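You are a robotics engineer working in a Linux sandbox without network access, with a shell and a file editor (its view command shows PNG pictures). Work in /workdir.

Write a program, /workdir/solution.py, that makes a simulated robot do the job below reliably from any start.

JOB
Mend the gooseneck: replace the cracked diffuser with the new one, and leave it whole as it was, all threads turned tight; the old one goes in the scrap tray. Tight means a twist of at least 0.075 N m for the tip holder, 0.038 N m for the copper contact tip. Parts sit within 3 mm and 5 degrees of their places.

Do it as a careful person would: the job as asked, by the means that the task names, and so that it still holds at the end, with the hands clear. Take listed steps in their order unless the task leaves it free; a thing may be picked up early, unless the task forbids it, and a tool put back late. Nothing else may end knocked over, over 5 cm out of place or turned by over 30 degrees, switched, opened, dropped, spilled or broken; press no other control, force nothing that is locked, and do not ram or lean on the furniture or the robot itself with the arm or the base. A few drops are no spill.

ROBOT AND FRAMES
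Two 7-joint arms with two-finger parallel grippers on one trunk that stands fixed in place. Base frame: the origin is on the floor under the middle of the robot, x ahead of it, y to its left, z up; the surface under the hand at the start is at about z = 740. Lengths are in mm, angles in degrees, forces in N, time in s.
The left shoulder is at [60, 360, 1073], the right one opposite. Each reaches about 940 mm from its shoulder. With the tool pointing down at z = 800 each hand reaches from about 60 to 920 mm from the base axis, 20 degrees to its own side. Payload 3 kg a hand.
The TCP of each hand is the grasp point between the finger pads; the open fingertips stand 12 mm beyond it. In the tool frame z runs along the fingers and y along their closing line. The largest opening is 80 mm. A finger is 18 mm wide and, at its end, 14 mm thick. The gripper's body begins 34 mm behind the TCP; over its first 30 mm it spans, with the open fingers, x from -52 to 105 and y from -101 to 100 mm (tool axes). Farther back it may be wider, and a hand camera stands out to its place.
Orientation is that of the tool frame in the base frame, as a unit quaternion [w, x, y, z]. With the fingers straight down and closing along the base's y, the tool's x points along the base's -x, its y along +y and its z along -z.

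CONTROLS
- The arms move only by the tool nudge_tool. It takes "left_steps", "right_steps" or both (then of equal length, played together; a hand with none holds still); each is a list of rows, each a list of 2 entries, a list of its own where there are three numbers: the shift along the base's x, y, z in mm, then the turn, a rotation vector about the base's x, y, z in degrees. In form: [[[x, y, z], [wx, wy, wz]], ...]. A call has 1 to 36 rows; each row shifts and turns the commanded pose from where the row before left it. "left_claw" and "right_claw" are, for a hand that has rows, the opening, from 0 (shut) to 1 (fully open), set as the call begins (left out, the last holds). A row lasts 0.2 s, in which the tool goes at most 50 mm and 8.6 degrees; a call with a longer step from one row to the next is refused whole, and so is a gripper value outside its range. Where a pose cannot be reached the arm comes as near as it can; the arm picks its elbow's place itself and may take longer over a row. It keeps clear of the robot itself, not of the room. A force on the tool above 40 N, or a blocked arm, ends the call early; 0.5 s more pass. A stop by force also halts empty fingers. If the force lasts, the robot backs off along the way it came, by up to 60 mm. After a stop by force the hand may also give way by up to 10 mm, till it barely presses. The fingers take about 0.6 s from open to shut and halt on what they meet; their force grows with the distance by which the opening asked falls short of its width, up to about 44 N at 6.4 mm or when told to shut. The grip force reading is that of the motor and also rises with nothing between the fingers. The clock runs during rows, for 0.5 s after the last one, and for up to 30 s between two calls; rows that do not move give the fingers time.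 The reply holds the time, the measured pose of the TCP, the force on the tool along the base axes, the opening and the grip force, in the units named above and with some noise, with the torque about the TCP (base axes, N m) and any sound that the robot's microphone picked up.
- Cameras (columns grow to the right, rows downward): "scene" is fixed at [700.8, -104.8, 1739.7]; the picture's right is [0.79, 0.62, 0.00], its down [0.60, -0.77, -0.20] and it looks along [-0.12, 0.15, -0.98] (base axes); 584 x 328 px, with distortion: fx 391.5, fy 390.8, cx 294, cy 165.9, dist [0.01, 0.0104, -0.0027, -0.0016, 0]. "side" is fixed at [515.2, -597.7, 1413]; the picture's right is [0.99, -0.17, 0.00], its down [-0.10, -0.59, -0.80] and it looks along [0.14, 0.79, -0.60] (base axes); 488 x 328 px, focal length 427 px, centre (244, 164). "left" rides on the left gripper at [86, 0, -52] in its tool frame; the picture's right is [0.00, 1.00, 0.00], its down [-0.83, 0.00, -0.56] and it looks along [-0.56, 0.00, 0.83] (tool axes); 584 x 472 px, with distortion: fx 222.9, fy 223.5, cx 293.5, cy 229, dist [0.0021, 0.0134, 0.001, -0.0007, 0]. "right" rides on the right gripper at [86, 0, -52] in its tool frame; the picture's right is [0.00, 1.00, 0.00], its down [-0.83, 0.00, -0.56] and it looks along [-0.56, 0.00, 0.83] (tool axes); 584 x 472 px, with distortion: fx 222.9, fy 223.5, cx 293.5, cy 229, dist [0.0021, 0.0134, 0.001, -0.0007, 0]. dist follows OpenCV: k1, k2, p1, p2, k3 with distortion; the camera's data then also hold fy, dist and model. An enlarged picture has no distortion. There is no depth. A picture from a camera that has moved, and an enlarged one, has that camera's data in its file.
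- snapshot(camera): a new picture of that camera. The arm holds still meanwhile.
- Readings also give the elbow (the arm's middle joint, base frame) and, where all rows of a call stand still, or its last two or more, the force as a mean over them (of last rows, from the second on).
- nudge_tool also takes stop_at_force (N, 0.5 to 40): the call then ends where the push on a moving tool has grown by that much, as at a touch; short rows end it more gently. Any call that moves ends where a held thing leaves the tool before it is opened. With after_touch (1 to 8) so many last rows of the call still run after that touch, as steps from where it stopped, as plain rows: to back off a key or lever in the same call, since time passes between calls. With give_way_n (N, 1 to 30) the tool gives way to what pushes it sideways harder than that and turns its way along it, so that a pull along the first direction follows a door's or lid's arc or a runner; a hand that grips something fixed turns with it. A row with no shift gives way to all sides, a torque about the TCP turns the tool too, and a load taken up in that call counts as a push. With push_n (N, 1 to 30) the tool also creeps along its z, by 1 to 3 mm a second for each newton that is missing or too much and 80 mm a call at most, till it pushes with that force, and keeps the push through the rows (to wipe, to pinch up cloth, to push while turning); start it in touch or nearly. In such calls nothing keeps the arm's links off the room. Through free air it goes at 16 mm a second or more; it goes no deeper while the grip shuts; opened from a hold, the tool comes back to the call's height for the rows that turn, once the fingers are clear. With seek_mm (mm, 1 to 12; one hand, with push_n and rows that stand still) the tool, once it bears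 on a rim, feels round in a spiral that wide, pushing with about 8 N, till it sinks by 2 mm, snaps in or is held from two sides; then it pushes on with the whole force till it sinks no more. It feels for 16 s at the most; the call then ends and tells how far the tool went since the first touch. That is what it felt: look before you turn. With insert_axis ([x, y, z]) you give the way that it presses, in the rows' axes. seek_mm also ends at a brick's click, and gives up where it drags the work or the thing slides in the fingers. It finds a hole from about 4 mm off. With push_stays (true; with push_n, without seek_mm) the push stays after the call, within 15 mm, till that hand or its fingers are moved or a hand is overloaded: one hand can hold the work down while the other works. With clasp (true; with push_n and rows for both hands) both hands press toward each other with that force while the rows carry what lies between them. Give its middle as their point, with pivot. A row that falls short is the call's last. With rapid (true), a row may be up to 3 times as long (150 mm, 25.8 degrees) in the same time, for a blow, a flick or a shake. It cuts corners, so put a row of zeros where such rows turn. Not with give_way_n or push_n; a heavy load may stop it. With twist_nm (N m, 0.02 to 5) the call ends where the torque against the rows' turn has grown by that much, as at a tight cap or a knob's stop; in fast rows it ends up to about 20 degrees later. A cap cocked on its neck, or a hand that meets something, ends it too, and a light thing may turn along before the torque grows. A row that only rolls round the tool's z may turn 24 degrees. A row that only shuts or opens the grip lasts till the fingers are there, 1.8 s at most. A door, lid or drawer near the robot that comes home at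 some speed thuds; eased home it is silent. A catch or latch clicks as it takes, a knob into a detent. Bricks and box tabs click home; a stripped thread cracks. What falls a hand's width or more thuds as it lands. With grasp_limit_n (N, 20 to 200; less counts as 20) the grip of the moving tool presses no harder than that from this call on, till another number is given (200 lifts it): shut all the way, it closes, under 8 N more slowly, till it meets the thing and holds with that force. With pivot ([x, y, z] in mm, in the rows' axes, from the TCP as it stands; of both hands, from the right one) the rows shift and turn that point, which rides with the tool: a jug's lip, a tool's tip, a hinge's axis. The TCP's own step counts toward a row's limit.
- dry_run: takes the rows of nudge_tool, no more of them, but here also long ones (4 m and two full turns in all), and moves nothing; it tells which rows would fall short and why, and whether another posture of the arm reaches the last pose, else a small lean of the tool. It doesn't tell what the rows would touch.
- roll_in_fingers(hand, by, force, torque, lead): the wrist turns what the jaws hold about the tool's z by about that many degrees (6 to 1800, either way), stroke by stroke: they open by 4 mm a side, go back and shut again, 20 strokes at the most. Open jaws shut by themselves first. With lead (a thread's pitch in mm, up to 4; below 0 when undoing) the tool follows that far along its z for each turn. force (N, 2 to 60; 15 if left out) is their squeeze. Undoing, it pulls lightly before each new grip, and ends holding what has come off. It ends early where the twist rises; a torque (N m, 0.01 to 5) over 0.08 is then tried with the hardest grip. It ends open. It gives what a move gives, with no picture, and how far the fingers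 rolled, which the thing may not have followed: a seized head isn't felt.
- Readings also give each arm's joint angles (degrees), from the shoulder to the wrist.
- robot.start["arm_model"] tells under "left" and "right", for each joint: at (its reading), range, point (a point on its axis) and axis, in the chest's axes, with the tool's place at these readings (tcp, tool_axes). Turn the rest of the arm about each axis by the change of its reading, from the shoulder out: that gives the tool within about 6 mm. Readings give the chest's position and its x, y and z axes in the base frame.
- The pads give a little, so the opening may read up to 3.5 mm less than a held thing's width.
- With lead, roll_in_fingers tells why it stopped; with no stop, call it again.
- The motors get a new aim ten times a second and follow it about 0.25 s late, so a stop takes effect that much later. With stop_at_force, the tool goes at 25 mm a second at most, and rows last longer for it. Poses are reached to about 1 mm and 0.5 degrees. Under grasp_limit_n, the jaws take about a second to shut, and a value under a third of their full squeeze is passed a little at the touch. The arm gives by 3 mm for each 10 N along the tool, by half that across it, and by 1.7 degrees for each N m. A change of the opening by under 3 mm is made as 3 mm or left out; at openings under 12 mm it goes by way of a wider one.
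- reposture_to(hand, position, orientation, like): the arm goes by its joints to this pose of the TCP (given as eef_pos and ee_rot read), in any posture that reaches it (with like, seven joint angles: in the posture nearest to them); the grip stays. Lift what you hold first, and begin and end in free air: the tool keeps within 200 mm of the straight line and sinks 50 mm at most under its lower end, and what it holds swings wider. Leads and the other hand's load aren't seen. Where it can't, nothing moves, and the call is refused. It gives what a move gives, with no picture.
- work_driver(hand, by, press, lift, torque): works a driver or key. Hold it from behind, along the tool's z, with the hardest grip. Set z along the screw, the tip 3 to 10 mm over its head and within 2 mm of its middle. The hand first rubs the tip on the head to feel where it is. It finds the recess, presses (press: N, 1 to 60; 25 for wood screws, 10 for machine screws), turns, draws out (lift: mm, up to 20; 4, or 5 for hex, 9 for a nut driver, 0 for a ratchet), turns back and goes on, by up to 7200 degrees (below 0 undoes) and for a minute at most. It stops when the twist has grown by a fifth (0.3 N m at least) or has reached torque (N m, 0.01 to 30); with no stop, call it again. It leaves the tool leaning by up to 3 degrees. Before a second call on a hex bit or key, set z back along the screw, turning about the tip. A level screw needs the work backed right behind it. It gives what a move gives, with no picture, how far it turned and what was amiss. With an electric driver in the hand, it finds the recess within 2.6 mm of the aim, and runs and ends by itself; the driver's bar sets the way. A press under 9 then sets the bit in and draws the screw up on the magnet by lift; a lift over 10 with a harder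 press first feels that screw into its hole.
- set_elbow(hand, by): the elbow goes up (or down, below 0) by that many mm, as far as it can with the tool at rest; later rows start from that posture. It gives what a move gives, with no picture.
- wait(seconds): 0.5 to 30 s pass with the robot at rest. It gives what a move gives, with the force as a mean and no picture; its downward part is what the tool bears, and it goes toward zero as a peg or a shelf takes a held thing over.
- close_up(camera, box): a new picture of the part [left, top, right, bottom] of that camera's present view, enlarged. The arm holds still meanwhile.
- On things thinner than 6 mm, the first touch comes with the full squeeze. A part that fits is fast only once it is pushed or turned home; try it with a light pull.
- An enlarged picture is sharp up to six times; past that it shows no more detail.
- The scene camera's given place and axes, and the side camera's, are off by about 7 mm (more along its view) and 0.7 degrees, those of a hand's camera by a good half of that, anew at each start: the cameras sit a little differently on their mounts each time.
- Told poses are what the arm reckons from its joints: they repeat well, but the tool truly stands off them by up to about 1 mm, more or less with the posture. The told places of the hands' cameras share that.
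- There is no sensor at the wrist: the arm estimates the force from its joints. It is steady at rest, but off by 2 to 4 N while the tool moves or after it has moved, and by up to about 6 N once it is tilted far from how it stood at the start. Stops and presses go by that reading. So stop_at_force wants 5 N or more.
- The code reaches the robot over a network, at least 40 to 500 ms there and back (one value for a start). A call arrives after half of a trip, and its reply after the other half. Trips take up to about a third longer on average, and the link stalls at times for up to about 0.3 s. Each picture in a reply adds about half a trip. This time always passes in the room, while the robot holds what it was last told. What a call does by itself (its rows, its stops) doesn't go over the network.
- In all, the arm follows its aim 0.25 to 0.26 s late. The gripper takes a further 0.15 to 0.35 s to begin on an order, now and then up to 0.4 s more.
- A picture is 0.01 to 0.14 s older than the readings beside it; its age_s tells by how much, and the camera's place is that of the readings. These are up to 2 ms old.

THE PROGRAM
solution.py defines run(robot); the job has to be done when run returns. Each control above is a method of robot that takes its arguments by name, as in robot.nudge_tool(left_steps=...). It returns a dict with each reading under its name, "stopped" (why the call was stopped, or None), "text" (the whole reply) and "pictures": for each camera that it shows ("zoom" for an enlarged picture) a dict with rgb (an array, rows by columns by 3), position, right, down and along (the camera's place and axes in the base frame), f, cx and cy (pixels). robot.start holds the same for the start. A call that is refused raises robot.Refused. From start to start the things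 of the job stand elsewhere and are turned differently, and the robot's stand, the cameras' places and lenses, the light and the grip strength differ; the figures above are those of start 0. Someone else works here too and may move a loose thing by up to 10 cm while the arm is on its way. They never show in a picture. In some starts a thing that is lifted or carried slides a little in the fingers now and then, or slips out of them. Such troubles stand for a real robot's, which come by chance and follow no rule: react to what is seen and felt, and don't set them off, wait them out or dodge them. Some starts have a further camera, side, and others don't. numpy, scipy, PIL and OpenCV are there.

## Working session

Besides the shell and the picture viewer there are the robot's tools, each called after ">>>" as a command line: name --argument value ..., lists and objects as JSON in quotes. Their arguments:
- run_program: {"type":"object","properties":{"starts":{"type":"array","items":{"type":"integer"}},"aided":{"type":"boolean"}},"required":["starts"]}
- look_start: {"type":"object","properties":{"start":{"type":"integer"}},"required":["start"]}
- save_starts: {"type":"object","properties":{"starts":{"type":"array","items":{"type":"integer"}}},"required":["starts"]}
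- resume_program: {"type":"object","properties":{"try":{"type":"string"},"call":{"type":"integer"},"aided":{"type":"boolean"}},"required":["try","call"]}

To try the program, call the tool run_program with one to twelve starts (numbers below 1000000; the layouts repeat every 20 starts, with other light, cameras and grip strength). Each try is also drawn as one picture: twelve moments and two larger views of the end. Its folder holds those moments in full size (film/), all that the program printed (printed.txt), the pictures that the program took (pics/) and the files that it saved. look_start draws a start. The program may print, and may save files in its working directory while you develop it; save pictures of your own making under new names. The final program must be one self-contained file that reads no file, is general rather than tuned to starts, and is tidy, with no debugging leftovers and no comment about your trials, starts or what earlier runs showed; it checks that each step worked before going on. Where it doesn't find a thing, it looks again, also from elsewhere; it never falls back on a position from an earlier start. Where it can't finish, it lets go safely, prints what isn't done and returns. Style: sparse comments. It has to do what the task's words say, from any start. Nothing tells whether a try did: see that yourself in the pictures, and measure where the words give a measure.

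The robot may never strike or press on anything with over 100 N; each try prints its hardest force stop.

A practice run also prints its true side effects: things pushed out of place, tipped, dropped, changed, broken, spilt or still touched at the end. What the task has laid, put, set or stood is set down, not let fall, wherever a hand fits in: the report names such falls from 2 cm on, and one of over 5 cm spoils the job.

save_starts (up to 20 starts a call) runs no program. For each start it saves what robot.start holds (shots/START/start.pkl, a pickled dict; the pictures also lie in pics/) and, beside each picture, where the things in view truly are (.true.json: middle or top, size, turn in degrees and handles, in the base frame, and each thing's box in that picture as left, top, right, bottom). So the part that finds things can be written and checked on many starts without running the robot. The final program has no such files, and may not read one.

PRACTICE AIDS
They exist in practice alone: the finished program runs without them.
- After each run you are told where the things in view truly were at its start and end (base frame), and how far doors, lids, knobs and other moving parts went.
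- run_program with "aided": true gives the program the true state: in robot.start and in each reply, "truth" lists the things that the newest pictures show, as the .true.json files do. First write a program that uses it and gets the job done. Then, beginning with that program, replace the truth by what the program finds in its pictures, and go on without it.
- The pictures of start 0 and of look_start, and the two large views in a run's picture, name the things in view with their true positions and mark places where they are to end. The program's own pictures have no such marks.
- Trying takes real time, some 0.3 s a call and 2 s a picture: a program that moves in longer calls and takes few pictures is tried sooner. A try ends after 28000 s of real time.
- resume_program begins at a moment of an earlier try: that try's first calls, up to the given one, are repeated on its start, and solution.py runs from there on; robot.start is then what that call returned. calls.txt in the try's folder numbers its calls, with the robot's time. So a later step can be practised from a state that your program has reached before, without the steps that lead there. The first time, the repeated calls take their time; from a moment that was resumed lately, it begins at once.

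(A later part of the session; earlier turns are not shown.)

```bash
cd /workdir; cat src/a_geom.py src/b_sight.py src/c_plan.py
```

```text
"""Replaces the cracked diffuser of the torch gooseneck. Lengths are in mm, angles in degrees."""
from bisect import insort
from collections import namedtuple
from contextlib import suppress
from functools import lru_cache
from itertools import product

import cv2
import numpy as np
from scipy import ndimage
from scipy.optimize import least_squares
from scipy.spatial.transform import Rotation

UP = np.array([0.0, 0.0, 1.0])
LEVEL = np.eye(3)[:2]
TABLE_Z = 740.0


class Trouble(Exception):
    pass


class Lost(Trouble):
    pass


class Stuck(Trouble):
    pass


def unit(v):
    return v / np.linalg.norm(v, axis=-1, keepdims=True)


def turn(rotvec):
    return Rotation.from_rotvec(rotvec, degrees=True).as_matrix()


def heading(angle):
    a = np.radians(angle)
    return np.stack([np.cos(a), np.sin(a), np.zeros_like(a)], -1)


def bearing(v):
    return float(np.degrees(np.arctan2(v[1], v[0])))


def wrap(angle, period=360.0):
    return (angle + period / 2) % period - period / 2


def at_height(point, z):
    return np.array([point[0], point[1], z], float)


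def apart(a, b):
    return np.linalg.norm((a - b)[..., :2], axis=-1)


def across(axis):
    first = unit(np.cross(axis, [1.0, 0, 0] if abs(axis[0]) < 0.7 else [0, 1.0, 0]))
    return first, np.cross(axis, first)


@lru_cache(4096)
def attitude(yaw, pitch=0.0):
    """Tool axes with the fingers down; a positive pitch lowers the camera's side."""
    return turn(UP * yaw) @ turn([0.0, -pitch, 0.0]) @ np.diag([-1.0, 1.0, -1.0])


def righting_pitch(axis):
    """The pitch that stands a held part upright, from its axis in the tool frame."""
    return float(np.degrees(np.arctan2(-axis[0], -axis[2])))


TONES = np.array([[1 / 3, 2, 0], [1 / 3, -2, 2], [1 / 3, 0, -2]], np.float32)


def tones_of(rgb):
    """Brightness, red over green and green over blue, all as logarithms."""
    return np.log(rgb.astype(np.float32) + 16) @ TONES


class View:
    """An undistorted picture with its camera; mount corrects the camera's told place."""

    def __init__(self, picture, mount=None):
        self.rgb, self.f = picture["rgb"], picture["f"]
        self.centre = np.array([picture["cx"], picture["cy"]])
        if picture.get("dist") is not None:
            lens = np.array([[self.f, 0, picture["cx"]], [0, self.f, picture["cy"]], [0, 0, 1]])
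            told = lens.copy()
            told[1, 1] = picture.get("fy", self.f)
            maps = cv2.initUndistortRectifyMap(told, np.array(picture["dist"]), None, lens,
                                               self.rgb.shape[1::-1], cv2.CV_32FC1)
            self.rgb = cv2.remap(self.rgb, *maps, cv2.INTER_LINEAR, borderMode=cv2.BORDER_REPLICATE)
        self.size = np.array(self.rgb.shape[1::-1])
        self.told = np.array(picture["position"], float), np.column_stack([picture[k] for k in ("right", "down", "along")])
        self.remount(np.zeros(6) if mount is None else mount)
        self.tones = tones_of(self.rgb)

    def remount(self, mount):
        pos, axes = self.told
        self.eye, self.axes = pos + axes @ mount[:3], axes @ turn(mount[3:])
        return self

    def depth(self, points):
        return (points - self.eye) @ self.axes[:, 2]

    def project(self, points):
        local = (points - self.eye) @ self.axes
        return local[..., :2] / np.maximum(local[..., 2:], 1) * self.f + self.centre

    def shows(self, pixels, margin=0):
        return np.all((pixels >= margin) & (pixels <= self.size - 1 - margin), -1)

    def ray(self, pixels):
        flat = (np.asarray(pixels, float) - self.centre) / self.f
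        return np.concatenate([flat, np.ones_like(flat[..., :1])], -1) @ self.axes.T

    def on_level(self, pixels, z):
        ray = self.ray(pixels)
        return self.eye + ray * (z - self.eye[2]) / np.minimum(ray[..., 2:], -1e-3)


def sample(image, pixels):
    flat = pixels.reshape(-1, pixels.shape[-2], 2).astype(np.float32)
    values = cv2.remap(image, flat, None, cv2.INTER_LINEAR, borderMode=cv2.BORDER_REPLICATE)
    return values.reshape(pixels.shape[:-1] + image.shape[2:])


class Shape:
    """A turned part: its outline and the rings that show as edges, each as (radius, height)."""

    def __init__(self, outline, rings, bore=0.0, facets=(0, 0)):
        self.outline, self.rings, self.bore, self.facets = np.array(outline, float), rings, bore, facets
        self.radius, self.length = self.outline.max(0)

    def radius_at(self, height):
        return np.interp(height, self.outline[:, 1], self.outline[:, 0], left=0, right=0)

    def contour(self, foot, axis, eye, step=1.0):
        """The visible edge points and their tangents."""
        frame = np.array([*across(axis), axis])
        eye = frame @ (eye - foot)
        points, tangents = [], []
        for radius, height in self.rings:
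            angles = np.linspace(0, 360, max(12, int(2 * np.pi * radius / step)), endpoint=False)
            points.append(radius * heading(angles) + height * UP)
            tangents.append(heading(angles + 90))
        for (r0, h0), (r1, h1) in zip(self.outline, self.outline[1:]):
            if h1 - h0 < 1.5 or self.facets[0] < (h0 + h1) / 2 < self.facets[1]:
                continue
            slope = (r1 - r0) / (h1 - h0)
            graze = (r0 + slope * (eye[2] - h0)) / max(np.hypot(*eye[:2]), 1e-6)
            heights = np.arange(h0 + step / 2, h1, step)[:, None]
            for side in (-1, 1) if abs(graze) < 1 else ():
                out = heading(bearing(eye) + side * np.degrees(np.arccos(graze)))
                points.append((r0 + slope * (heights - h0)) * out + heights * UP)
                tangents.append(np.tile(unit(slope * out + UP), (len(heights), 1)))
        points, tangents = np.vstack(points), np.vstack(tangents)
        path = points[:, None] + unit(eye - points)[:, None] * np.geomspace(0.3, 90, 28)[:, None]
        spread = np.hypot(path[..., 0], path[..., 1])
        seen = ~np.any((spread < self.radius_at(path[..., 2]) - 0.06) & (spread > self.bore + 0.06), 1)
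        return foot + points[seen] @ frame, tangents[seen] @ frame


def image_normals(view, points, tangents):
    pixels = view.project(points)
    along = unit(view.project(points + 0.05 * tangents) - pixels)
    return pixels, along[:, ::-1] * [1, -1]


class EdgeMaps:
    """Edge strength by direction at half size, to slide contours over a picture."""
    BINS = 12

    def __init__(self, view):
        self.view = view
        tones = cv2.GaussianBlur(cv2.resize(view.tones, None, fx=0.5, fy=0.5, interpolation=cv2.INTER_AREA), (0, 0), 0.9)
        dx, dy = (cv2.Sobel(tones, -1, a, 1 - a, scale=0.125) for a in (1, 0))
        angles = np.pi * np.arange(self.BINS) / self.BINS
        slopes = np.array([np.linalg.norm(dx * np.float32(np.cos(a)) + dy * np.float32(np.sin(a)), axis=2) for a in angles])
        pure = np.maximum(slopes - 1.5 * np.roll(slopes, self.BINS // 2, 0), 0)
        self.maps = [cv2.GaussianBlur(m / (m + 0.03), (0, 0), 1.0) for m in pure]

    def slide(self, pixels, normals, reach):
        """The best score and the shift in pixels, within reach, that gives it."""
        half = int(min(reach, self.view.size.max() * 0.6) / 2) + 1
        total = np.zeros((2 * half + 1,) * 2, np.float32)
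        bins = np.round(np.arctan2(normals[:, 1], normals[:, 0]) / np.pi * self.BINS).astype(int) % self.BINS
        for (x, y), k in zip(np.round((pixels - 0.5) / 2).astype(int) - half, bins):
            part = self.maps[k][max(y, 0):max(y + 2 * half + 1, 0), max(x, 0):max(x + 2 * half + 1, 0)]
            total[max(-y, 0):max(-y, 0) + part.shape[0], max(-x, 0):max(-x, 0) + part.shape[1]] += part
        _, best, _, at = cv2.minMaxLoc(total)
        return best / len(pixels), 2.0 * (np.array(at) - half)


def edges_along(image, pixels, normals, reach):
    """The clarity of the edges within reach along each normal, in half pixels, and their exact distances."""
    steps = np.arange(-reach - 1.5, reach + 1.6, 0.5)
    lines = pixels[:, None] + normals[:, None] * steps[:, None]
    sideways = normals[:, None, ::-1] * [1.5, -1.5]
    profile = sum(sample(image, lines + k * sideways) for k in (-1, 0, 1)) / 3
    profile = profile / (profile.mean(1, keepdims=True) + 16) @ TONES
    strength = np.linalg.norm(profile[:, 4:] - profile[:, :-4], axis=2) / 2
    before, here, after = strength[:, :-2], strength[:, 1:-1], strength[:, 2:]
    clarity = np.where((here > before) & (here >= after), here ** 2 / (here ** 2 + 0.022 ** 2), 0)
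    fine = 0.25 * (after - before) / np.maximum(2 * here - before - after, 1e-6)
    return clarity, steps[3:-3] + np.clip(fine, -0.25, 0.25)


def consensus(slopes, clarity, gaps, amounts, reach, count=1200):
    """The change of pose, out of many drawn from a few edges each, that puts most of the contour on edges."""
    odds = (clarity ** 3 * np.exp(-2 * (gaps / reach) ** 2)).ravel() + 1e-9
    drawn = np.random.default_rng(0).choice(odds.size, (count, len(amounts) + 1), p=odds / odds.sum())
    rows = slopes[drawn // gaps.shape[1]]
    wanted = np.einsum("hkd,hk->hd", rows, gaps.ravel()[drawn]) - amounts
    changes = np.linalg.solve(rows.transpose(0, 2, 1) @ rows + np.eye(len(amounts)), wanted[..., None])[..., 0]
    changes[0] = 0
    table = np.pad(ndimage.grey_dilation(clarity, structure=-0.03 * np.arange(-6.0, 7)[None] ** 2), ((0, 0), (1, 1)))
    cells = np.clip(np.round((changes @ slopes.T + reach) * 2).astype(int) + 1, 0, table.shape[1] - 1)
    scores = table[np.arange(len(table)), cells].mean(1) - 0.005 * ((amounts + changes) ** 2).sum(1)
    return changes[np.argmax(scores)]


def refine(view, shape, foot, axis, freedoms, hidden=None, reaches=(16, 9, 4)):
    """Fits a shape's contour to the picture.

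    Each freedom is a shift in mm and a turn in degrees about the middle, as large as is likely.
    Returns the foot, the axis and the share of the contour that lies on an edge.
    """
    image = cv2.GaussianBlur(view.rgb.astype(np.float32), (0, 0), 0.9)
    shifts, turns = np.array(freedoms, float).transpose(1, 0, 2)
    start, start_axis = foot + axis * shape.length / 2, axis
    middle, amounts, share = start, np.zeros(len(shifts)), 0.0
    for reach in reaches:
        points, tangents = shape.contour(foot, axis, view.eye, max(0.4, 4 * view.depth(start) / view.f))
        keep = view.shows(view.project(points), 4) & (True if hidden is None else ~hidden(points))
        if keep.sum() < max(12, 0.3 * len(keep)):
            return foot, axis, 0.0
        points = points[keep]
        pixels, normals = image_normals(view, points, tangents[keep])
        clarity, gaps = edges_along(image, pixels, normals, reach)
        motions = shifts[:, None] + np.cross(np.radians(turns)[:, None], points - middle)
        slopes = ((view.project(points + 0.01 * motions) - pixels) * normals).sum(-1).T / 0.01
        change = consensus(slopes, clarity, gaps, amounts, reach)
        for _ in range(6):
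            votes = clarity * np.exp(-0.5 * ((gaps - (slopes @ change)[:, None]) / 1.5) ** 2)
            best = np.arange(len(votes)), votes.argmax(1)
            weighted = slopes.T * votes[best] * 0.3
            change = np.linalg.solve(weighted @ slopes + np.eye(len(amounts)), weighted @ gaps[best] - amounts)
        amounts += change
        middle, axis = start + amounts @ shifts, turn(amounts @ turns) @ start_axis
        foot, share = middle - axis * shape.length / 2, float(votes[best].mean())
    return foot, axis, share


def locate(view, shape, guesses, reach, freedoms, hidden=None, level=True, tries=3, possible=None):
    """Slides each guessed foot and axis by up to reach mm, on its level or across the view, and refines the best."""
    edges, found = EdgeMaps(view), []
    for foot, axis in guesses:
        middle = foot + axis * shape.length / 2
        scale = view.f / view.depth(middle)
        points, tangents = shape.contour(foot, axis, view.eye, max(0.7, 7 / scale))
        keep = slice(None) if hidden is None else ~hidden(points)
        score, shift = edges.slide(*image_normals(view, points[keep], tangents[keep]), reach * scale)
        pixel = view.project(middle) + shift
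        moved = view.on_level(pixel, middle[2]) if level else view.eye + view.ray(pixel) * view.depth(middle)
        found.append((score, foot + moved - middle, axis))
    found.sort(key=lambda entry: -entry[0] + (possible is not None and not possible(*entry[1:])))
    fits = [refine(view, shape, foot, axis, freedoms, hidden) for _, foot, axis in found[:tries]]
    return max(fits, key=lambda fit: fit[2])


def slides(directions, size):
    return [(size * np.asarray(d, float), np.zeros(3)) for d in directions]


def swings(directions, size):
    return [(np.zeros(3), size * np.asarray(d, float)) for d in directions]


DIFFUSER = Shape([(8.9, 0), (9.38, 0.5), (9.38, 22.98), (8.9, 23.5)],
                 [(9.38, 0.5), (9.38, 22.98), (6.31, 23.5), (6.31, 0.5), (6.83, 0)], bore=6.31)
HOLDER = Shape([(8.85, 0), (8.95, 2.5), (7.5, 2.51), (7.5, 18), (5.03, 18.01), (4.9, 33), (2.75, 41)],
               [(8.85, 0.3), (8.95, 2.5), (5, 18.05), (2.77, 41), (0.66, 41.05)], facets=(2.5, 18))
NOZZLE = Shape([(12.88, 0), (12.82, 62), (10.42, 84)], [(12.8, 0.1), (11.34, 76), (10.43, 84), (7.85, 84)], 7.85)
TIP_FACE = Shape([(2.77, -0.1), (2.77, 0)], [(2.77, 0), (0.66, 0.05)])
NOZZLE_MOUTH = Shape([(2.77, -0.1), (2.77, 0)], [(10.43, 0.5), (7.85, 0.5), (2.77, 0), (0.66, 0.05)])
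BORE, CHAMFER = (Shape([(radius, -0.1), (radius, 0)], [(radius, 0)]) for radius in (6.31, 6.83))


def ends_mixed_up(view, foot, axis):
    """Whether a diffuser's fit is the wrong way round: the true foot has a chamfer in the bore."""
    middle = foot + axis * DIFFUSER.length / 2
    ray = unit(view.eye - middle)
    out = axis * np.sign(axis @ ray)
    freedoms = slides(across(ray), 0.3) + slides([ray], 1)
    face, _, bore = refine(view, BORE, middle + out * DIFFUSER.length / 2, out, freedoms, reaches=(6, 3))
    chamfer = refine(view, CHAMFER, face + 0.5 * out, out, slides(across(ray), 0.02), reaches=(3,))[2]
    return out @ ray > 0.45 and bore > 0.7 and (chamfer > 0.55) == (axis @ ray > 0)


CELL = 3.0
GRID = np.stack(np.meshgrid(np.arange(270, 1110, CELL), np.arange(-900, 780, CELL), [0.0], indexing="ij"), -1)[:, :, 0]


class Plan:
    """A hand camera's picture laid flat on a level, without the part that the fingers hide."""

    def __init__(self, view, level):
        self.points = GRID + level * UP
        pixels = view.project(self.points)
        self.seen = view.shows(pixels, 2) & (pixels[..., 1] < view.centre[1] + 0.25 * view.f)
        rgb = sample(view.rgb, pixels)
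        rgb[~self.seen] = np.median(rgb[self.seen], 0)
        self.tones = tones_of(rgb)
        self.table = np.median(self.tones[self.seen], 0)
        self.red = self.seen & ((self.tones - self.table) @ [0, 1, -1] > 1.0)

    def spots(self, part, leaflet, count):
        """The places that most look like a compact thing of the part's colour."""
        signal = cv2.GaussianBlur(self.tones @ np.float32([1, 0, 0] if part.pale else [0, 0.6, 1]), (0, 0), 1.2)
        half = int((0.65 * part.shape.length + 15) / CELL)
        spread = []
        for dx, dy, _ in np.round(half * heading(np.arange(0, 180, 15))).astype(int).tolist():
            line = cv2.line(np.zeros((2 * half + 1,) * 2, np.uint8), (half - dx, half - dy), (half + dx, half + dy), 1)
            spread.append(cv2.morphologyEx(signal, cv2.MORPH_OPEN, line))
        usable = ndimage.binary_erosion(self.seen & ~self.red, iterations=2)
        blobs = cv2.GaussianBlur((signal - np.max(spread, 0)) * usable, (0, 0), part.shape.radius / 6)
        if leaflet:
            depth, side = np.moveaxis(leaflet.local(self.points)[..., :2] + [leaflet.DEPTH / 2, 0], -1, 0)
            blobs[(depth > -3) & (np.abs(side) < leaflet.WIDTH / 2 + 10 + 0.7 * depth)] *= 0.2
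        peaks = (blobs == ndimage.maximum_filter(blobs, 15)) & (blobs > 0.04)
        return self.points[peaks][np.argsort(-blobs[peaks])[:count]]

    def plain(self, spot, radius):
        near = apart(self.points, spot) < radius
        detail = cv2.GaussianBlur(self.tones, (0, 0), 1.0) - cv2.GaussianBlur(self.tones, (0, 0), 3.0)
        return self.seen[near].mean() > 0.6 and np.abs(detail[near & ndimage.binary_erosion(self.seen, iterations=6)]).max() < 0.16


def find_tray(view, floor):
    """What is red both at the rim's level and at the bench's is the tray's footprint."""
    red = Plan(view, floor + Tray.HEIGHT).red & Plan(view, floor).red
    labels, count = ndimage.label(ndimage.binary_closing(red, iterations=3))
    areas = np.bincount(labels.ravel(), minlength=count + 2)[1:] * CELL ** 2
    if areas.max() < 7000:
        return None
    (x, y), (a, b), angle = cv2.minAreaRect(GRID[labels == areas.argmax() + 1][:, :2].astype(np.float32))
    return Tray(np.array([x, y]), angle if a > b else angle + 90)


def find_leaflet(plans):
    """The leaflet's foot is a long straight step from the table up to white."""
    best = 0.0, None
    for yaw in np.arange(-50.0, 51):
        forward, side = heading(yaw), heading(yaw + 90)
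        feet = np.array([820.0, 0, 0]) + np.arange(-240, 270, CELL)[:, None, None] * forward + np.arange(-600, 600, 6.0)[:, None] * side
        cells = [((feet + k * forward - GRID[0, 0]) / CELL)[..., 1::-1] for k in (-7, 5)]
        steps, weights = 0.02, 0.1
        for plan in plans:
            (near, near_seen), (far, far_seen) = (np.moveaxis(sample(np.dstack([plan.tones[..., 0], plan.seen]), c), -1, 0) for c in cells)
            seen = near_seen * far_seen > 0.99
            steps, weights = steps + seen * np.clip(far - near, 0, 0.6), weights + seen
        scores = ndimage.uniform_filter1d(steps / weights, int(Leaflet.WIDTH / 6), axis=1, mode="constant")
        if scores.max() > best[0]:
            best = scores.max(), Leaflet(feet.reshape(-1, 3)[scores.argmax()] + forward * Leaflet.DEPTH / 2, yaw)
    return best[1] if best[0] > 0.28 else None
```

```bash
cd /workdir; cat src/d_bench.py src/e_hand.py
```

```text
def block(x, y, z, spacing=9.0):
    spans = [np.linspace(a, b, int(np.ceil((b - a) / spacing)) + 1) for a, b in (x, y, z)]
    return np.stack(np.meshgrid(*spans), -1).reshape(-1, 3)


# Palm, motor housing, side box, camera bracket, camera and wrist, in the tool frame.
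HAND_BODY = np.vstack([
    block((-21, 21), (-102, 102), (-60, -34), 15), block((-26, 26), (-104, 104), (-125, -70), 28),
    block((-52, -28), (-16, 16), (-82, -45), 16), block((30, 80), (-6, 6), (-95, -68), 17),
    block((76, 108), (-16, 16), (-80, -62), 18), block((90, 95), (-16, 16), (-49, -49), 16),
    np.vstack([46 * heading(np.arange(0.0, 360, 24)) - z * UP for z in range(108, 260, 25)])])


def finger_points(opening):
    half = opening / 2
    finger = np.vstack([block((-9, 9), (half, half + 14), (-4, 12), 7), block((-10, 10), (half + 4, half + 26), (-34, -18), 11)])
    return np.vstack([finger, finger * [1, -1, 1]])


@lru_cache
def hand_points(opening):
    """The hand, with the way that its fingers go as they close on a part."""
    return np.vstack([HAND_BODY] + [finger_points(gap) for gap in np.linspace(min(opening, 20), opening, 1 + int(opening / 24))])


class Prism:
    """An upright obstacle with a rounded rectangle for its footprint; one can see through under its bottom."""

    def __init__(self, centre, half, top, yaw=0.0, radius=0.0, bottom=0.0):
        self.centre, self.half, self.top, self.radius = at_height(centre, 0), np.array(half), top, radius
        self.yaw, self.frame, self.bottom = yaw, turn(UP * yaw), bottom

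    def local(self, points):
        return (points - self.centre) @ self.frame

    def distance(self, points):
        gap = np.abs(self.local(points)[..., :2]) - self.half
        side = np.linalg.norm(np.maximum(gap, 0), axis=-1) + np.minimum(gap.max(-1), 0) - self.radius
        above = points[..., 2] - self.top
        return np.hypot(np.maximum(side, 0), np.maximum(above, 0)) + np.minimum(np.maximum(side, above), 0)


class Leaflet(Prism):
    """A board that leans back, away from the robot."""
    WIDTH, DEPTH, HEIGHT = 420.0, 193.0, 265.0

    def __init__(self, centre, yaw):
        super().__init__(centre, (self.DEPTH / 2, self.WIDTH / 2 + 8), TABLE_Z + self.HEIGHT, yaw)

    def distance(self, points):
        normal = unit(np.array([-self.HEIGHT, 0.0, self.DEPTH]))
        face = (self.local(points) - [-self.DEPTH / 2, 0, TABLE_Z]) @ normal
        return np.maximum(face, super().distance(points))


class Tray(Prism):
    HEIGHT, BOTTOM, WALL = 30.0, 4.0, 8.0

    def __init__(self, centre, yaw):
        super().__init__(centre, (70, 50), TABLE_Z + self.HEIGHT, yaw)

    def room(self, points):
        """How far the points lie inside the walls."""
        return (self.half - self.WALL - np.abs(self.local(points)[..., :2])).min(-1)

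    def distance(self, points):
        return np.maximum(self.room(points), super().distance(points))


PLATE = 8.0


def stand_prisms(post, floor):
    """Base plate, clamp, gooseneck, bare post and bolts."""
    bolts = [Prism(post + [x, y, 0], (0, 0), floor + 14, radius=7) for x in (-33, 33) for y in (-12, 112)]
    return [Prism(post + [0, 50, 0], (45, 75), floor + PLATE), Prism(post + [0, 48, 0], (20, 27), floor + 70),
            Prism(post + [0, 12, 0], (0, 12), floor + 82, radius=9, bottom=floor + 45),
            Prism(post, (0, 0), floor + 116, radius=12, bottom=floor + 85),
            Prism(post, (0, 0), floor + 146, radius=6, bottom=floor + 85)] + bolts


def clearance(obstacles, points):
    return min(obstacle.distance(points).min() for obstacle in obstacles)


STILL = [[0, 0, 0], [0, 0, 0]]
WRIST_LENGTH, WRIST_OFFSET, FOREARM_RADIUS = 207.0, 88.0, 66.0


class Hand:
    """An arm with its gripper and camera."""

    def __init__(self, robot, side):
        self.robot, self.side = robot, side
        self.sign = 1 if side == "right" else -1
        self.shoulder = np.array(robot.start["chest position"]) + robot.start["arm_model"][side]["point"][0]
        self.holding = None
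        self.note(robot.start)
        self.optics = robot.start["pictures"][side]
        pos, axes = View(self.optics).told
        self.lens, self.lens_axes = self.local(pos), self.axes.T @ axes
        self.mount = np.zeros(6)
        self.table_tones = None
        self.post = None

    def note(self, reply):
        """Takes in the readings; the joints tell how far round the wrist is wound."""
        w, x, y, z = reply[f"{self.side}_ee_rot"]
        self.pos, self.axes = np.array(reply[f"{self.side}_eef_pos"]), Rotation.from_quat([x, y, z, w]).as_matrix()
        self.width = reply[f"{self.side}_grip_width"]
        self.joints = reply[f"{self.side}_joint angles"]
        rough = self.sign * (self.joints[0] + self.joints[2] - self.joints[6])
        self.yaw = rough + wrap(bearing(self.axes[:, 1]) - 90 - rough)
        self.pitch = float(np.degrees(np.arctan2(self.axes[:, 2] @ heading(self.yaw), -self.axes[2, 2])))

    def local(self, points):
        return (points - self.pos) @ self.axes

    def world(self, points):
        return self.pos + points @ self.axes.T

    def azimuth(self, point):
        return bearing(point - self.shoulder)

    def to_elbow(self, wrist):
        """The way from the wrist to where the elbow about stands."""
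        span = wrist - self.shoulder
        lift = np.sqrt(max(0, 365 ** 2 - (np.linalg.norm(span) - 70) ** 2 / 4))
        return lift * unit(UP - span * span[2] / (span @ span)) - 0.6 * span

    def reaches(self, pos, yaw=None, pitch=0.0):
        along = attitude(yaw or 0.0, pitch)[:, 2]
        wrist, azimuth = pos - WRIST_LENGTH * along, self.azimuth(pos)
        back = self.shoulder - wrist
        rise = back @ along
        if not 300 < np.hypot(np.linalg.norm(back - rise * along) - WRIST_OFFSET, rise) < 715:
            return False
        if abs(pitch) > 8 and (along + unit(self.to_elbow(wrist))) @ heading(azimuth) > -0.08:
            return False
        return yaw is None or -100 <= self.sign * (yaw - azimuth) <= 190

    def forearm(self, pos, axes):
        """The centres of balls that cover the wrist and forearm at this pose."""
        along = axes[:, 2]
        to_elbow = self.to_elbow(pos - WRIST_LENGTH * along)
        aside = unit(np.cross(along, to_elbow))
        joint = pos - WRIST_LENGTH * along + WRIST_OFFSET * np.cross(aside, along)
        return joint + np.array([[0, 0], [45, 0], [85, 0], [85, 0.15], [60, 0.3]]) @ [self.sign * aside, to_elbow]

    def within_reach(self, pos, yaw=None, pitch=0.0):
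        """The point, drawn in toward the shoulder or pushed out from it as far as need be."""
        outward = heading(self.azimuth(pos))
        for shift in sorted(range(-500, 300, 5), key=abs):
            if self.reaches(pos + shift * outward, yaw, pitch):
                return pos + shift * outward
        return pos

    def route(self, pos, yaw, pitch):
        """Poses that lead to this one within reach, with the fingers straight down on the way."""
        setting_out = [(self.within_reach(self.pos), self.yaw, 0)] * (abs(self.pitch) > 8)
        arriving = [(self.within_reach(pos), yaw, 0)] * bool(abs(pitch) > 8)
        return setting_out + arriving + [(self.within_reach(pos, yaw, pitch), yaw, pitch)]

    def rows(self, poses, step, swing=8.0):
        """Rows that lead from here through poses of (position, yaw, pitch)."""
        rows, (pos, yaw, pitch), axes = [], (self.pos, self.yaw, self.pitch), self.axes
        for to, to_yaw, to_pitch in poses:
            count = int(1 + max(np.linalg.norm(to - pos) / step, np.hypot(to_yaw - yaw, to_pitch - pitch) / swing))
            shares = np.linspace(0, 1, count + 1)
            if count > 2 and 20 < step <= 50:
                shares = np.r_[0, 0.35 / count, shares[1:-1], 1 - 0.35 / count, 1]
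            askew = Rotation.from_matrix(axes @ attitude(yaw, pitch).T).as_rotvec(degrees=True)
            for share, part in zip(shares[1:], np.diff(shares)):
                then = turn(askew * (1 - share)) @ attitude(yaw + share * (to_yaw - yaw), pitch + share * (to_pitch - pitch))
                twist = Rotation.from_matrix(then @ axes.T).as_rotvec(degrees=True)
                rows.append([((to - pos) * part).round(3).tolist(), twist.round(3).tolist()])
                axes = then
            pos, yaw, pitch = to, to_yaw, to_pitch
        return rows

    def can_follow(self, poses):
        try:
            reply = self.robot.dry_run(**{f"{self.side}_steps": self.rows(poses, 120, 30)})
        except self.robot.Refused:
            return False
        return "would fall short" not in reply["text"]

    def play(self, rows, opening=None, touch=None):
        """Returns whether the tool met the force given as touch."""
        options = {} if touch is None else {"stop_at_force": touch}
        if opening is not None:
            options[f"{self.side}_claw"] = min(1.0, opening / 80)
        for first in range(0, len(rows), 36):
            reply = self.robot.nudge_tool(**{f"{self.side}_steps": rows[first:first + 36]}, **options)
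            self.note(reply)
            if "left the tool" in reply["text"]:
                self.note(self.robot.wait(seconds=0.5))
            if self.holding and self.width < 4:
                part, self.holding = self.holding, None
                part.lose(self.pos)
                raise Trouble(f"the {part.name} slipped out of the fingers")
            if "as much as was asked" in reply["text"]:
                return True
            if reply["stopped"] or "out of reach" in reply["text"]:
                raise Trouble(f"the {self.side} arm was stopped or fell short")
        return False

    def glide(self, poses, step=45.0, **options):
        return self.play(self.rows(poses, step), **options)

    def move(self, pos, yaw=None, pitch=None, **options):
        pose = np.asarray(pos, float), self.yaw if yaw is None else yaw, self.pitch if pitch is None else pitch
        return self.glide([pose], **options)

    def shift(self, by, step=10.0, **options):
        count = int(1 + np.linalg.norm(by) / step)
        return self.play([[(by / count).round(3).tolist(), [0, 0, 0]]] * count, **options)

    def centre(self, carried, target, within=0.3):
        """Brings a point that rides with the tool over the target."""
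        for _ in range(4):
            miss = at_height(target - self.world(carried), 0)
            if np.linalg.norm(miss) < within:
                return
            self.shift(0.85 * miss)

    def grip(self, opening):
        if opening:
            self.holding = None
        self.play([STILL] * 3, opening=opening)

    def raise_elbow(self):
        """A twisted upper arm would swing the elbow far out on the way home."""
        if abs(self.joints[2]) > 50:
            with suppress(self.robot.Refused):
                self.note(self.robot.set_elbow(hand=self.side, by=150))

    def roll(self, **how):
        reply = self.robot.roll_in_fingers(hand=self.side, **how)
        self.note(reply)
        return reply.get("fingers rolled", 0.0), reply["stopped"] or ""

    def pixel(self, point):
        """Where the camera's plain picture shows a point, and how deep the point lies."""
        local = (self.local(point) - self.lens - self.lens_axes @ self.mount[:3]) @ self.lens_axes @ turn(self.mount[3:])
        optics = self.optics
        lens = np.array([[optics["f"], 0, optics["cx"]], [0, optics.get("fy", optics["f"]), optics["cy"]], [0, 0, 1.0]])
        return cv2.projectPoints(local[None], np.zeros(3), np.zeros(3), lens, optics.get("dist"))[0].ravel(), local[2]

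    def look(self):
        return View(self.robot.snapshot(camera=self.side)["pictures"][self.side], self.mount)

    def zoom(self, point, radius):
        pixel, depth = self.pixel(point)
        size = np.array(self.optics["rgb"].shape[1::-1])
        box = np.round(size * np.clip(2 * radius * self.optics["f"] / max(depth, 1) / size[1], 0.17, 1))
        corner = np.clip(np.round(pixel - box / 2), 0, size - box)
        reply = self.robot.close_up(camera=self.side, box=np.r_[corner, corner + box].astype(int).tolist())
        return View(next(iter(reply["pictures"].values())), self.mount)
```

```bash
cd /workdir; sed -n 1,400p src/f_job.py
```

```text
TIP_HEIGHT = 180.5
CRUISE_HEIGHT = 265.0
HOLDER_TORQUE = 0.16
TIP_TORQUE = 0.07
YAWS = range(-240, 241, 10)
LOOSE = slides(LEVEL, 4) + slides([UP], 1.5) + swings(LEVEL, 2) + swings([UP], 6)

Way = namedtuple("Way", "cost tcp yaw pitch opening push", defaults=[np.zeros(3)])


class Part:
    """A part and where it is.

    Heights over its foot: grip, where it is taken standing, and side_grip, where it is taken lying.
    Heights of its foot over the bench: seat, and entry, where it first has to fit the post.
    The hand may lean by up to lean while it fits the part; slope is how the part lies on the bench.
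    """

    def __init__(self, name, shape, width, grip, side_grip, seat, entry, lean, slope=0.0, pale=False):
        self.name, self.shape, self.width, self.grip, self.side_grip = name, shape, width, grip, side_grip
        self.seat, self.entry, self.lean, self.slope, self.pale = seat, entry, lean, slope, pale
        self.foot, self.axis, self.last_seen, self.held, self.flats = None, UP, None, None, None
        self.misses, self.decoys = 0, []

    @property
    def middle(self):
        return self.foot + self.axis * self.shape.length / 2

    @property
    def base(self):
        return self.foot[2] + self.lowest(self.axis[2])

    @property
    def standing(self):
        return abs(self.axis[2]) > 0.97

    @property
    def held_straight(self):
        foot, axis = self.held
        return abs(righting_pitch(axis)) < self.lean and abs(axis[1]) < 0.08 and abs(foot @ axis + self.grip) < 0.4 * self.grip

    def place(self, foot, axis):
        self.foot, self.axis = foot, axis
        self.last_seen = self.middle

    def flip(self):
        self.place(self.foot + self.axis * self.shape.length, -self.axis)

    def lose(self, near):
        self.foot, self.axis, self.flats, self.last_seen = None, UP, None, near

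    def lowest(self, rise):
        """The height of the part's lowest point over its foot, given the sine of its axis's rise."""
        radii, heights = self.shape.outline.T
        level = np.sqrt(np.maximum(1 - rise ** 2, 0))
        return np.min(np.multiply.outer(rise, heights) - np.multiply.outer(level, radii), -1)

    def obstacle(self):
        radius, length = self.shape.radius, self.shape.length
        lean = np.linalg.norm(self.axis[:2])
        top = self.middle[2] + abs(self.axis[2]) * length / 2 + lean * radius
        return Prism(self.middle, (max(0, lean * length / 2 - radius), 0), top, bearing(self.axis), radius)

    def resting(self, foot, axis, stand):
        """For the part at this foot and axis in the tool: the cost, pitch and TCP height of its best put-down."""
        pitches = np.arange(-70.0, 71)
        ups = np.column_stack([-np.sin(np.radians(pitches)), 0 * pitches, -np.cos(np.radians(pitches))])
        rises = np.clip(ups @ axis, -1, 1)
        heights = -(ups @ foot + self.lowest(rises))
        tilts = np.degrees(np.arccos(rises if stand else np.abs(rises)))
        costs = np.where(tilts < 12, 2 * tilts, 60 * stand + 2 * np.abs(tilts - 90 - self.slope)) + 0.1 * np.abs(pitches)
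        costs += 100 * np.maximum(0, 1.5 - heights - (hand_points(40) @ ups.T).min(0))
        best = np.argmin(costs)
        return costs[best], pitches[best], heights[best]


class Job:
    def __init__(self, robot):
        self.robot = robot
        self.main, self.helper = self.hands = Hand(robot, "right"), Hand(robot, "left")
        self.nozzle = Part("nozzle", NOZZLE, 25.7, grip=58, side_grip=52, seat=97, entry=142, lean=10)
        self.holder = Part("tip holder", HOLDER, 15, grip=15.5, side_grip=19, seat=139.5, entry=146, lean=3, slope=7.5)
        diffuser = dict(shape=DIFFUSER, width=18.8, grip=16, side_grip=18, seat=115.5, entry=139, lean=20)
        self.old, self.new = Part("cracked diffuser", **diffuser), Part("new diffuser", **diffuser, pale=True)
        self.parts = self.nozzle, self.holder, self.old, self.new
        self.floor = TABLE_Z
        self.post = self.tray = self.leaflet = None
        self.way, self.failed_ways, self.bad_spots = None, [], []

    # Moving about

    def cruise(self, hand):
        """The height to travel at. A part is carried no higher than needed, even if it hangs by its very end."""
        if not hand.holding:
            return self.floor + CRUISE_HEIGHT
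        return max(thing.top for thing in self.obstacles() if thing is not self.leaflet) + hand.holding.shape.length + 22

    def other(self, hand):
        return self.hands[hand is self.hands[0]]

    def rise(self, hand):
        if hand.pos[2] < self.cruise(hand) - 5:
            hand.move(hand.within_reach(at_height(hand.pos, self.cruise(hand)), hand.yaw, hand.pitch))
        hand.raise_elbow()

    def withdraw(self, hand):
        home = np.array([420.0, -480.0 * hand.sign, self.floor + 390])
        if np.linalg.norm(hand.pos - home) > 20:
            self.rise(hand)
            hand.glide(hand.route(home, 0, 0))

    def travel(self, hand, point, yaw, pitch=0.0, opening=None, height=None):
        self.withdraw(self.other(hand))
        self.rise(hand)
        point = at_height(point, self.floor + height if height else self.cruise(hand))
        hand.glide(hand.route(point, yaw, pitch), opening=opening)

    def on_post(self, part):
        return part.foot is not None and apart(part.foot, self.post) < 8 and part.foot[2] > self.floor + 80

    def obstacles(self, but=None):
        stand = [] if self.post is None else stand_prisms(self.post, self.floor)
        parts = [part.obstacle() for part in self.parts if part.foot is not None and part is not but]
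        return stand + parts + [thing for thing in (self.leaflet, self.tray) if thing]

    def ground(self, spot):
        if self.post is not None and stand_prisms(self.post, self.floor)[0].distance(at_height(spot, self.floor)) < 0:
            return self.floor + PLATE
        return self.floor + Tray.BOTTOM * (self.tray is not None and self.tray.room(spot) > 0)

    def room(self, hand, obstacles, way):
        """How far the hand and forearm stay from the obstacles."""
        axes, room = attitude(way.yaw, way.pitch), np.inf
        path = np.linspace(0, 1, 1 + int(np.linalg.norm(way.push) / 20))[:, None, None] * way.push
        body = way.tcp + hand_points(way.opening) @ axes.T + path, 0
        for (points, radius), obstacle in product((body, (hand.forearm(way.tcp, axes) + path, FOREARM_RADIUS)), obstacles):
            room = min(room, obstacle.distance(points).min() - radius)
            if room < 0 or points[..., 2].min() - radius < self.floor + 0.5:
                return 0.0
        return room

    def choose(self, hand, part, ways):
        """The best of the ways that is clear and that the arm can follow."""
        obstacles, ranked = self.obstacles(part), []
        if self.on_post(part):
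            obstacles = [thing for thing in obstacles if apart(thing.centre, self.post) > 20]
        for way in sorted(ways, key=lambda way: way.cost):
            cost, tcp, yaw, pitch, _, push = way
            if len(ranked) > 40 and cost > ranked[0].cost:
                break
            room = self.room(hand, obstacles, way)
            if room > 2.5 and all(hand.reaches(tcp + by, yaw, pitch) for by in (push, 55 * UP)):
                cost += 40 / room + max(0, 25 - room) + 0.02 * abs(yaw - hand.yaw)
                cost += 60 * sum(np.abs(np.r_[tcp, yaw, pitch] - failed).max() < 12 for failed in self.failed_ways)
                insort(ranked, way._replace(cost=cost), key=lambda way: way.cost)
        for way in ranked[:40]:
            self.withdraw(self.other(hand))
            _, tcp, yaw, pitch, _, push = way
            above = hand.route(at_height(tcp, self.cruise(hand)), yaw, pitch)
            beyond = tcp + push - 8 * UP, yaw, pitch + 4 * np.sign(pitch)
            if hand.can_follow(above + [(tcp, yaw, pitch), beyond]):
                self.way = np.r_[tcp, yaw, pitch]
                return way
        return None

    # Looking

    def survey(self):
        for x in (600, 500, 680):
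            for hand in self.hands:
                hand.move([x, -215 * hand.sign, self.floor + 390], 0, 0, opening=80)
            views = [hand.look() for hand in self.hands]
            plans = [Plan(view, self.floor) for view in views]
            self.leaflet = self.leaflet or find_leaflet(plans)
            for hand, view, plan in zip(self.hands, views, plans):
                hand.table_tones = plan.table
                self.tray = find_tray(view, self.floor) or self.tray
                if self.post is None:
                    self.post = self.find_post(hand, view)
                if self.new.foot is None:
                    self.scan(hand, view, self.new, 0.76)
            if self.leaflet and self.tray and self.post is not None and self.new.foot is not None:
                break
        if self.post is None or not self.tray:
            raise Lost("the gooseneck or the scrap tray is not to be seen")
        if not self.main.reaches(at_height(self.post, self.cruise(self.main))):
            self.main, self.helper = self.helper, self.main

    def find_post(self, hand, view):
        seat = self.floor + self.nozzle.seat
        for spot in Plan(view, seat + NOZZLE.length / 2).spots(self.nozzle, self.leaflet, 4):
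            close, foot = hand.zoom(spot, 75), at_height(spot, seat)
            for reach in (35, 10):
                foot, _, share = locate(close, NOZZLE, [(at_height(foot, seat), UP)], reach, slides(np.eye(3), 5))
            if share > 0.55:
                return at_height(foot, 0)
        return None

    def sight_tip(self, hand, tip):
        """The contact tip's end in the nozzle's mouth, as the camera places it, with the view."""
        view = hand.zoom(tip, 26)
        ray = unit(tip - view.eye)
        guesses = [(tip + depth * ray, UP) for depth in (-10, -5, 0, 5, 10)]
        mouth, _, share = locate(view, NOZZLE_MOUTH, guesses, 15, slides(np.eye(3), 4), level=False)
        face, _, face_share = refine(view, TIP_FACE, mouth, UP, slides(across(ray), 0.5), reaches=(5, 3))
        if min(share, face_share) < 0.6:
            raise Trouble("the contact tip is not to be seen in the nozzle")
        return view, face

    def calibrate(self, hand):
        """Sights the tip from all round, which gives both its place and the camera's seat on the hand."""
        tip, sights = at_height(self.post, self.floor + TIP_HEIGHT), []
        self.travel(hand, tip, 0, opening=80)
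        for height, yaw in ((85, 0), (22, 0), (22, 90), (22, 180), (85, 180)):
            yaw *= hand.sign
            hand.move(hand.within_reach(tip + height * UP, yaw), yaw, 0)
            view, seen = self.sight_tip(hand, tip)
            sights.append((view, (seen - view.eye) @ view.axes))
            if yaw == 0:
                tip = seen
        if hand is self.main:
            self.gauge_height(hand, tip)

        def misses(unknown):
            point, mount, rows = at_height(unknown, self.floor + TIP_HEIGHT), unknown[2:], []
            for view, seen in sights:
                miss, ray = (point - view.remount(mount).eye) @ view.axes - seen, unit(seen)
                rows.append(miss - 0.6 * ray * (miss @ ray))
            return np.r_[np.concatenate(rows) / 0.1, mount[:3] / 4, mount[3:] / 0.5]

        fit = least_squares(misses, np.r_[tip[:2], np.zeros(6)])
        if np.abs(fit.fun).max() > 8:
            raise Trouble("the views of the tip disagree")
        hand.post, hand.mount = at_height(fit.x, 0), fit.x[2:]
        if hand is self.main:
            self.post = hand.post
            for part in (self.nozzle, self.holder, self.old):
                part.place(at_height(self.post, self.floor + part.seat), UP)

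    def gauge_height(self, hand, tip):
        """Touches the nozzle's mouth with the shut fingertips."""
        hand.move(tip + 28 * UP, 0, 0, opening=0)
        if not hand.shift(-28 * UP, 2, touch=6):
            raise Trouble("the nozzle is not where it was seen")
        self.floor = hand.pos[2] - 12.5 - TIP_HEIGHT
        hand.shift(20 * UP)

    def measure_tray(self, hand):
        for height in (CRUISE_HEIGHT, 360, CRUISE_HEIGHT):
            self.travel(hand, self.tray.centre + [30, 0, 0], 0, height=height)
            expected, self.tray = self.tray, find_tray(hand.look(), self.floor) or self.tray
            if self.tray is not expected and apart(self.tray.centre, expected.centre) < 25:
                return

    def in_sight(self, view, point, part):
        line = point + np.linspace(0, 1, 120)[:, None] * (view.eye - point)
        things = [thing for thing in self.obstacles(part) if thing is not self.tray]
        hidden = any(np.any((thing.distance(line) < -2) & (line[:, 2] > thing.bottom)) for thing in things)
        return view.shows(view.project(point)) and not hidden

    def recognise(self, hand, view, part, foot, axis, share, least=0.6):
        """Takes a fit for the part's place if it is good and of the right colour."""
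        if share < least:
            return False
        outline = view.project(part.shape.contour(foot, axis, view.eye)[0])
        inside = cv2.fillConvexPoly(np.zeros(view.size[::-1], np.uint8), cv2.convexHull(outline.astype(np.int32)), 1)
        redness = np.median(view.tones[inside > 0, 1]) - hand.table_tones[1]
        if part.shape is DIFFUSER and (redness < 0.145) != part.pale:
            return False
        reverse = part.shape is DIFFUSER and axis @ part.axis < 0
        part.place(foot, axis)
        if reverse:
            part.flip()
        return True

    def examine(self, hand, part, spot, least=0.68):
        """Looks closely for the part about a spot: standing, lying or, beside other things, leaning."""
        shape = part.shape
        view = hand.zoom(spot, 32 + shape.length / 2)
        crowded = clearance(self.obstacles(part), at_height(spot, self.floor + 5)) < shape.length / 2 + 10
        rises = np.radians([-part.slope, -25, -12, 12, 25, 45] if crowded else [-part.slope])
        axes = [UP] + [heading(float(a)) * np.cos(rise) + UP * np.sin(rise) for rise in rises for a in range(0, 360, 12)]
        guesses = []
        for base, axis in product({self.ground(spot + 12 * heading(float(a))) for a in range(0, 360, 90)}, axes):
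            middle = view.on_level(view.project(spot), base - part.lowest(axis[2]) + axis[2] * shape.length / 2)
            guesses.append((middle - axis * shape.length / 2, axis))
        foot, axis, share = locate(view, shape, guesses, 25, LOOSE, tries=10 if crowded else 5)
        middle = foot + axis * shape.length / 2
        least = min(0.86, least + 0.05 * sum(apart(middle, decoy) < 35 for decoy in part.decoys))
        return self.in_sight(view, middle, part) and self.recognise(hand, view, part, foot, axis, share, least)

    def examine_post(self, hand, part):
        seat, travel = at_height(hand.post, self.floor + part.seat), part.entry - part.seat + 3
        view = hand.zoom(seat + UP * (part.shape.length + travel) / 2, (part.shape.length + travel) / 2 + 10)
        guesses = [(seat + height * UP, UP) for height in np.arange(0, travel, 2)]
        freedoms = slides(LEVEL, 0.6) + slides([UP], 2) + swings(LEVEL, 1)
        part.axis = UP
        return self.recognise(hand, view, part, *locate(view, part.shape, guesses, 1.5, freedoms))

    def scan(self, hand, view, part, least):
        """Examines the likeliest spots of a wide view."""
        level = self.floor + part.shape.radius
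        spots = [spot for spot in Plan(view, level).spots(part, self.leaflet, 16) if self.in_sight(view, spot + 8 * UP, part)][:7]
        if self.tray and part.last_seen is not None and self.in_sight(view, at_height(self.tray.centre, level), part):
            spots += [at_height(self.tray.centre + k * self.tray.frame[:, 0], level) for k in (0, -40, 40)]
        return any(self.examine(hand, part, spot, least) for spot in spots)

    def overlook(self, point, prefer, twist=0, height=None):
        """Brings a hand's camera over a point and returns that hand."""
        hand = min((prefer, self.other(prefer)),
                   key=lambda hand: max(800, apart(point, hand.shoulder)) + 10 * max(42, hand.sign * hand.azimuth(point)))
        yaw = hand.azimuth(point) + twist * hand.sign
        self.travel(hand, point - 20 * heading(yaw), yaw, opening=80, height=height)
        return hand

    def find(self, part, prefer):
        """Brings the part's place up to date, searching the bench if it has gone."""
        if self.on_post(part):
            return
        if part.foot is not None and self.examine(self.overlook(part.middle, prefer), part, part.middle):
            return
        near = self.post if part.last_seen is None else part.last_seen
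        part.lose(near)
        self.robot.wait(seconds=2)
        if apart(near, self.post) < 40:
            self.travel(self.main, self.post, 0, opening=80)
            if self.examine_post(self.main, part):
                return
        close_by = [(near, 0), (near - [180, 0, 0], 0), (near, 100), (near, 180), (near, -80)]
        all_over = [(self.post + [dx, dy, 0], 0) for dy in (-50, -380, 300) for dx in (-20, -240)]
        for (least, height), (point, twist) in product(((0.76, 360), (0.66, CRUISE_HEIGHT)), close_by + all_over):
            hand = self.overlook(point, prefer, twist, height)
            if self.scan(hand, hand.look(), part, least):
                self.examine(self.overlook(part.middle, prefer, twist), part, part.middle)
                return
        raise Lost(f"the {part.name} is nowhere to be seen")

    def inspect(self, hand, part):
        """Measures how the part sits in the fingers: first about where it was, then wherever it may have slid."""
        shape, (foot, axis) = part.shape, part.held
        middle = hand.world(foot + axis * shape.length / 2)

        def behind_pads(points):
            x, y, z = (hand.local(points) - [hand.lens[0], 0, hand.lens[2]]).T
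            return (np.abs(np.degrees(np.arctan2(-x, z)) - 57) < 8) & (np.abs(y) > hand.width / 2 - 2.2)

        def between_pads(foot, axis):
            nearest = hand.local(foot + axis * np.clip((hand.pos - foot) @ axis, 0, shape.length))
            return np.all(np.abs(nearest) < [9, 5, 13])

        x, y, z = hand.axes.T
        best = 0.62
        for reach, play, tilts in ((6, 0.7, product([0], (0, -3, 3))),
                                   (8 + 0.3 * shape.length, 2, product((0, -9, 9), range(-42, 43, 6)))):
            view = hand.zoom(middle, shape.length / 2 + 8 + reach)
            depths = np.linspace(-reach, reach, 1 + int(min(reach, 16)))[:, None] * unit(middle - view.eye)
            swung = [turn([*tilt, 0]) for tilt in tilts]
            guesses = [(hand.world(swing @ foot) + depth, hand.axes @ swing @ axis) for swing in swung for depth in depths]
            freedoms = slides([x, z], 2) + slides([y], play) + swings([y], 3) + swings([x, z], play)
            seen, seen_axis, share = locate(view, shape, guesses, reach + 2, freedoms, behind_pads, False, 6, between_pads)
            if share > best and between_pads(seen, seen_axis):
                best, part.held = share + 0.03, (hand.local(seen), seen_axis @ hand.axes)
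            if best > (0.73 if part.pale else 0.8):
                break
        return best > 0.62

    # Taking up and putting down

    def skimming(self, part, axes):
        """The TCP's height at which the fingers just clear what the part rests on."""
        return max(part.base, self.floor) + 1.5 - (finger_points(0) @ axes[2]).min()

    def grasps(self, hand, part):
        if part.standing:
            grip = part.middle + UP * (part.grip - part.shape.length / 2)
            ways = [(0 if part.flats is None else 0.4 * abs(wrap(yaw - part.flats, 60)), grip, yaw, pitch)
                    for yaw, pitch in product(YAWS, (0,) if self.on_post(part) else (0, 15, -15, 30, -30))]
        else:
            grips = [(60 * abs(by), part.foot + part.axis * (part.side_grip + by * part.shape.length)) for by in (0, -0.2, 0.15, -0.4)]
            ways = [(*grip, bearing(part.axis) + 180 * turns, pitch)
                    for grip, turns, pitch in product(grips, range(-2, 3), (32, 16, 0, -25, -40, -52))]
        width = part.width if part.standing else 2 * part.shape.radius
        for cost, tcp, yaw, pitch in ways:
            axes = attitude(yaw, pitch)
            tcp = at_height(tcp, max(tcp[2], self.skimming(part, axes)))
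            if hand.reaches(tcp, yaw, pitch) and part.obstacle().distance(tcp + HAND_BODY @ axes.T).min() > 2:
                cost += part.resting((part.foot - tcp) @ axes, part.axis @ axes, part is not self.old)[0] + 0.5 * abs(pitch)
                cost += 80 * (part.axis[2] > 0.97 and abs(pitch) > part.lean)
                yield Way(cost, tcp, yaw, pitch, width + 24)
                yield Way(cost + 14, tcp, yaw, pitch, width + 10)

    def ways_out(self, part):
        """The straight moves that take the part farther into the open, each with its cost."""
        obstacles, shape = self.obstacles(part), part.shape
        core = part.middle + np.linspace(-1, 1, 5)[:, None] * part.axis * (shape.length / 2 - shape.radius)

        def crowding(point):
            ranges = [60 if thing.top > self.floor + 60 else 20 for thing in obstacles]
```

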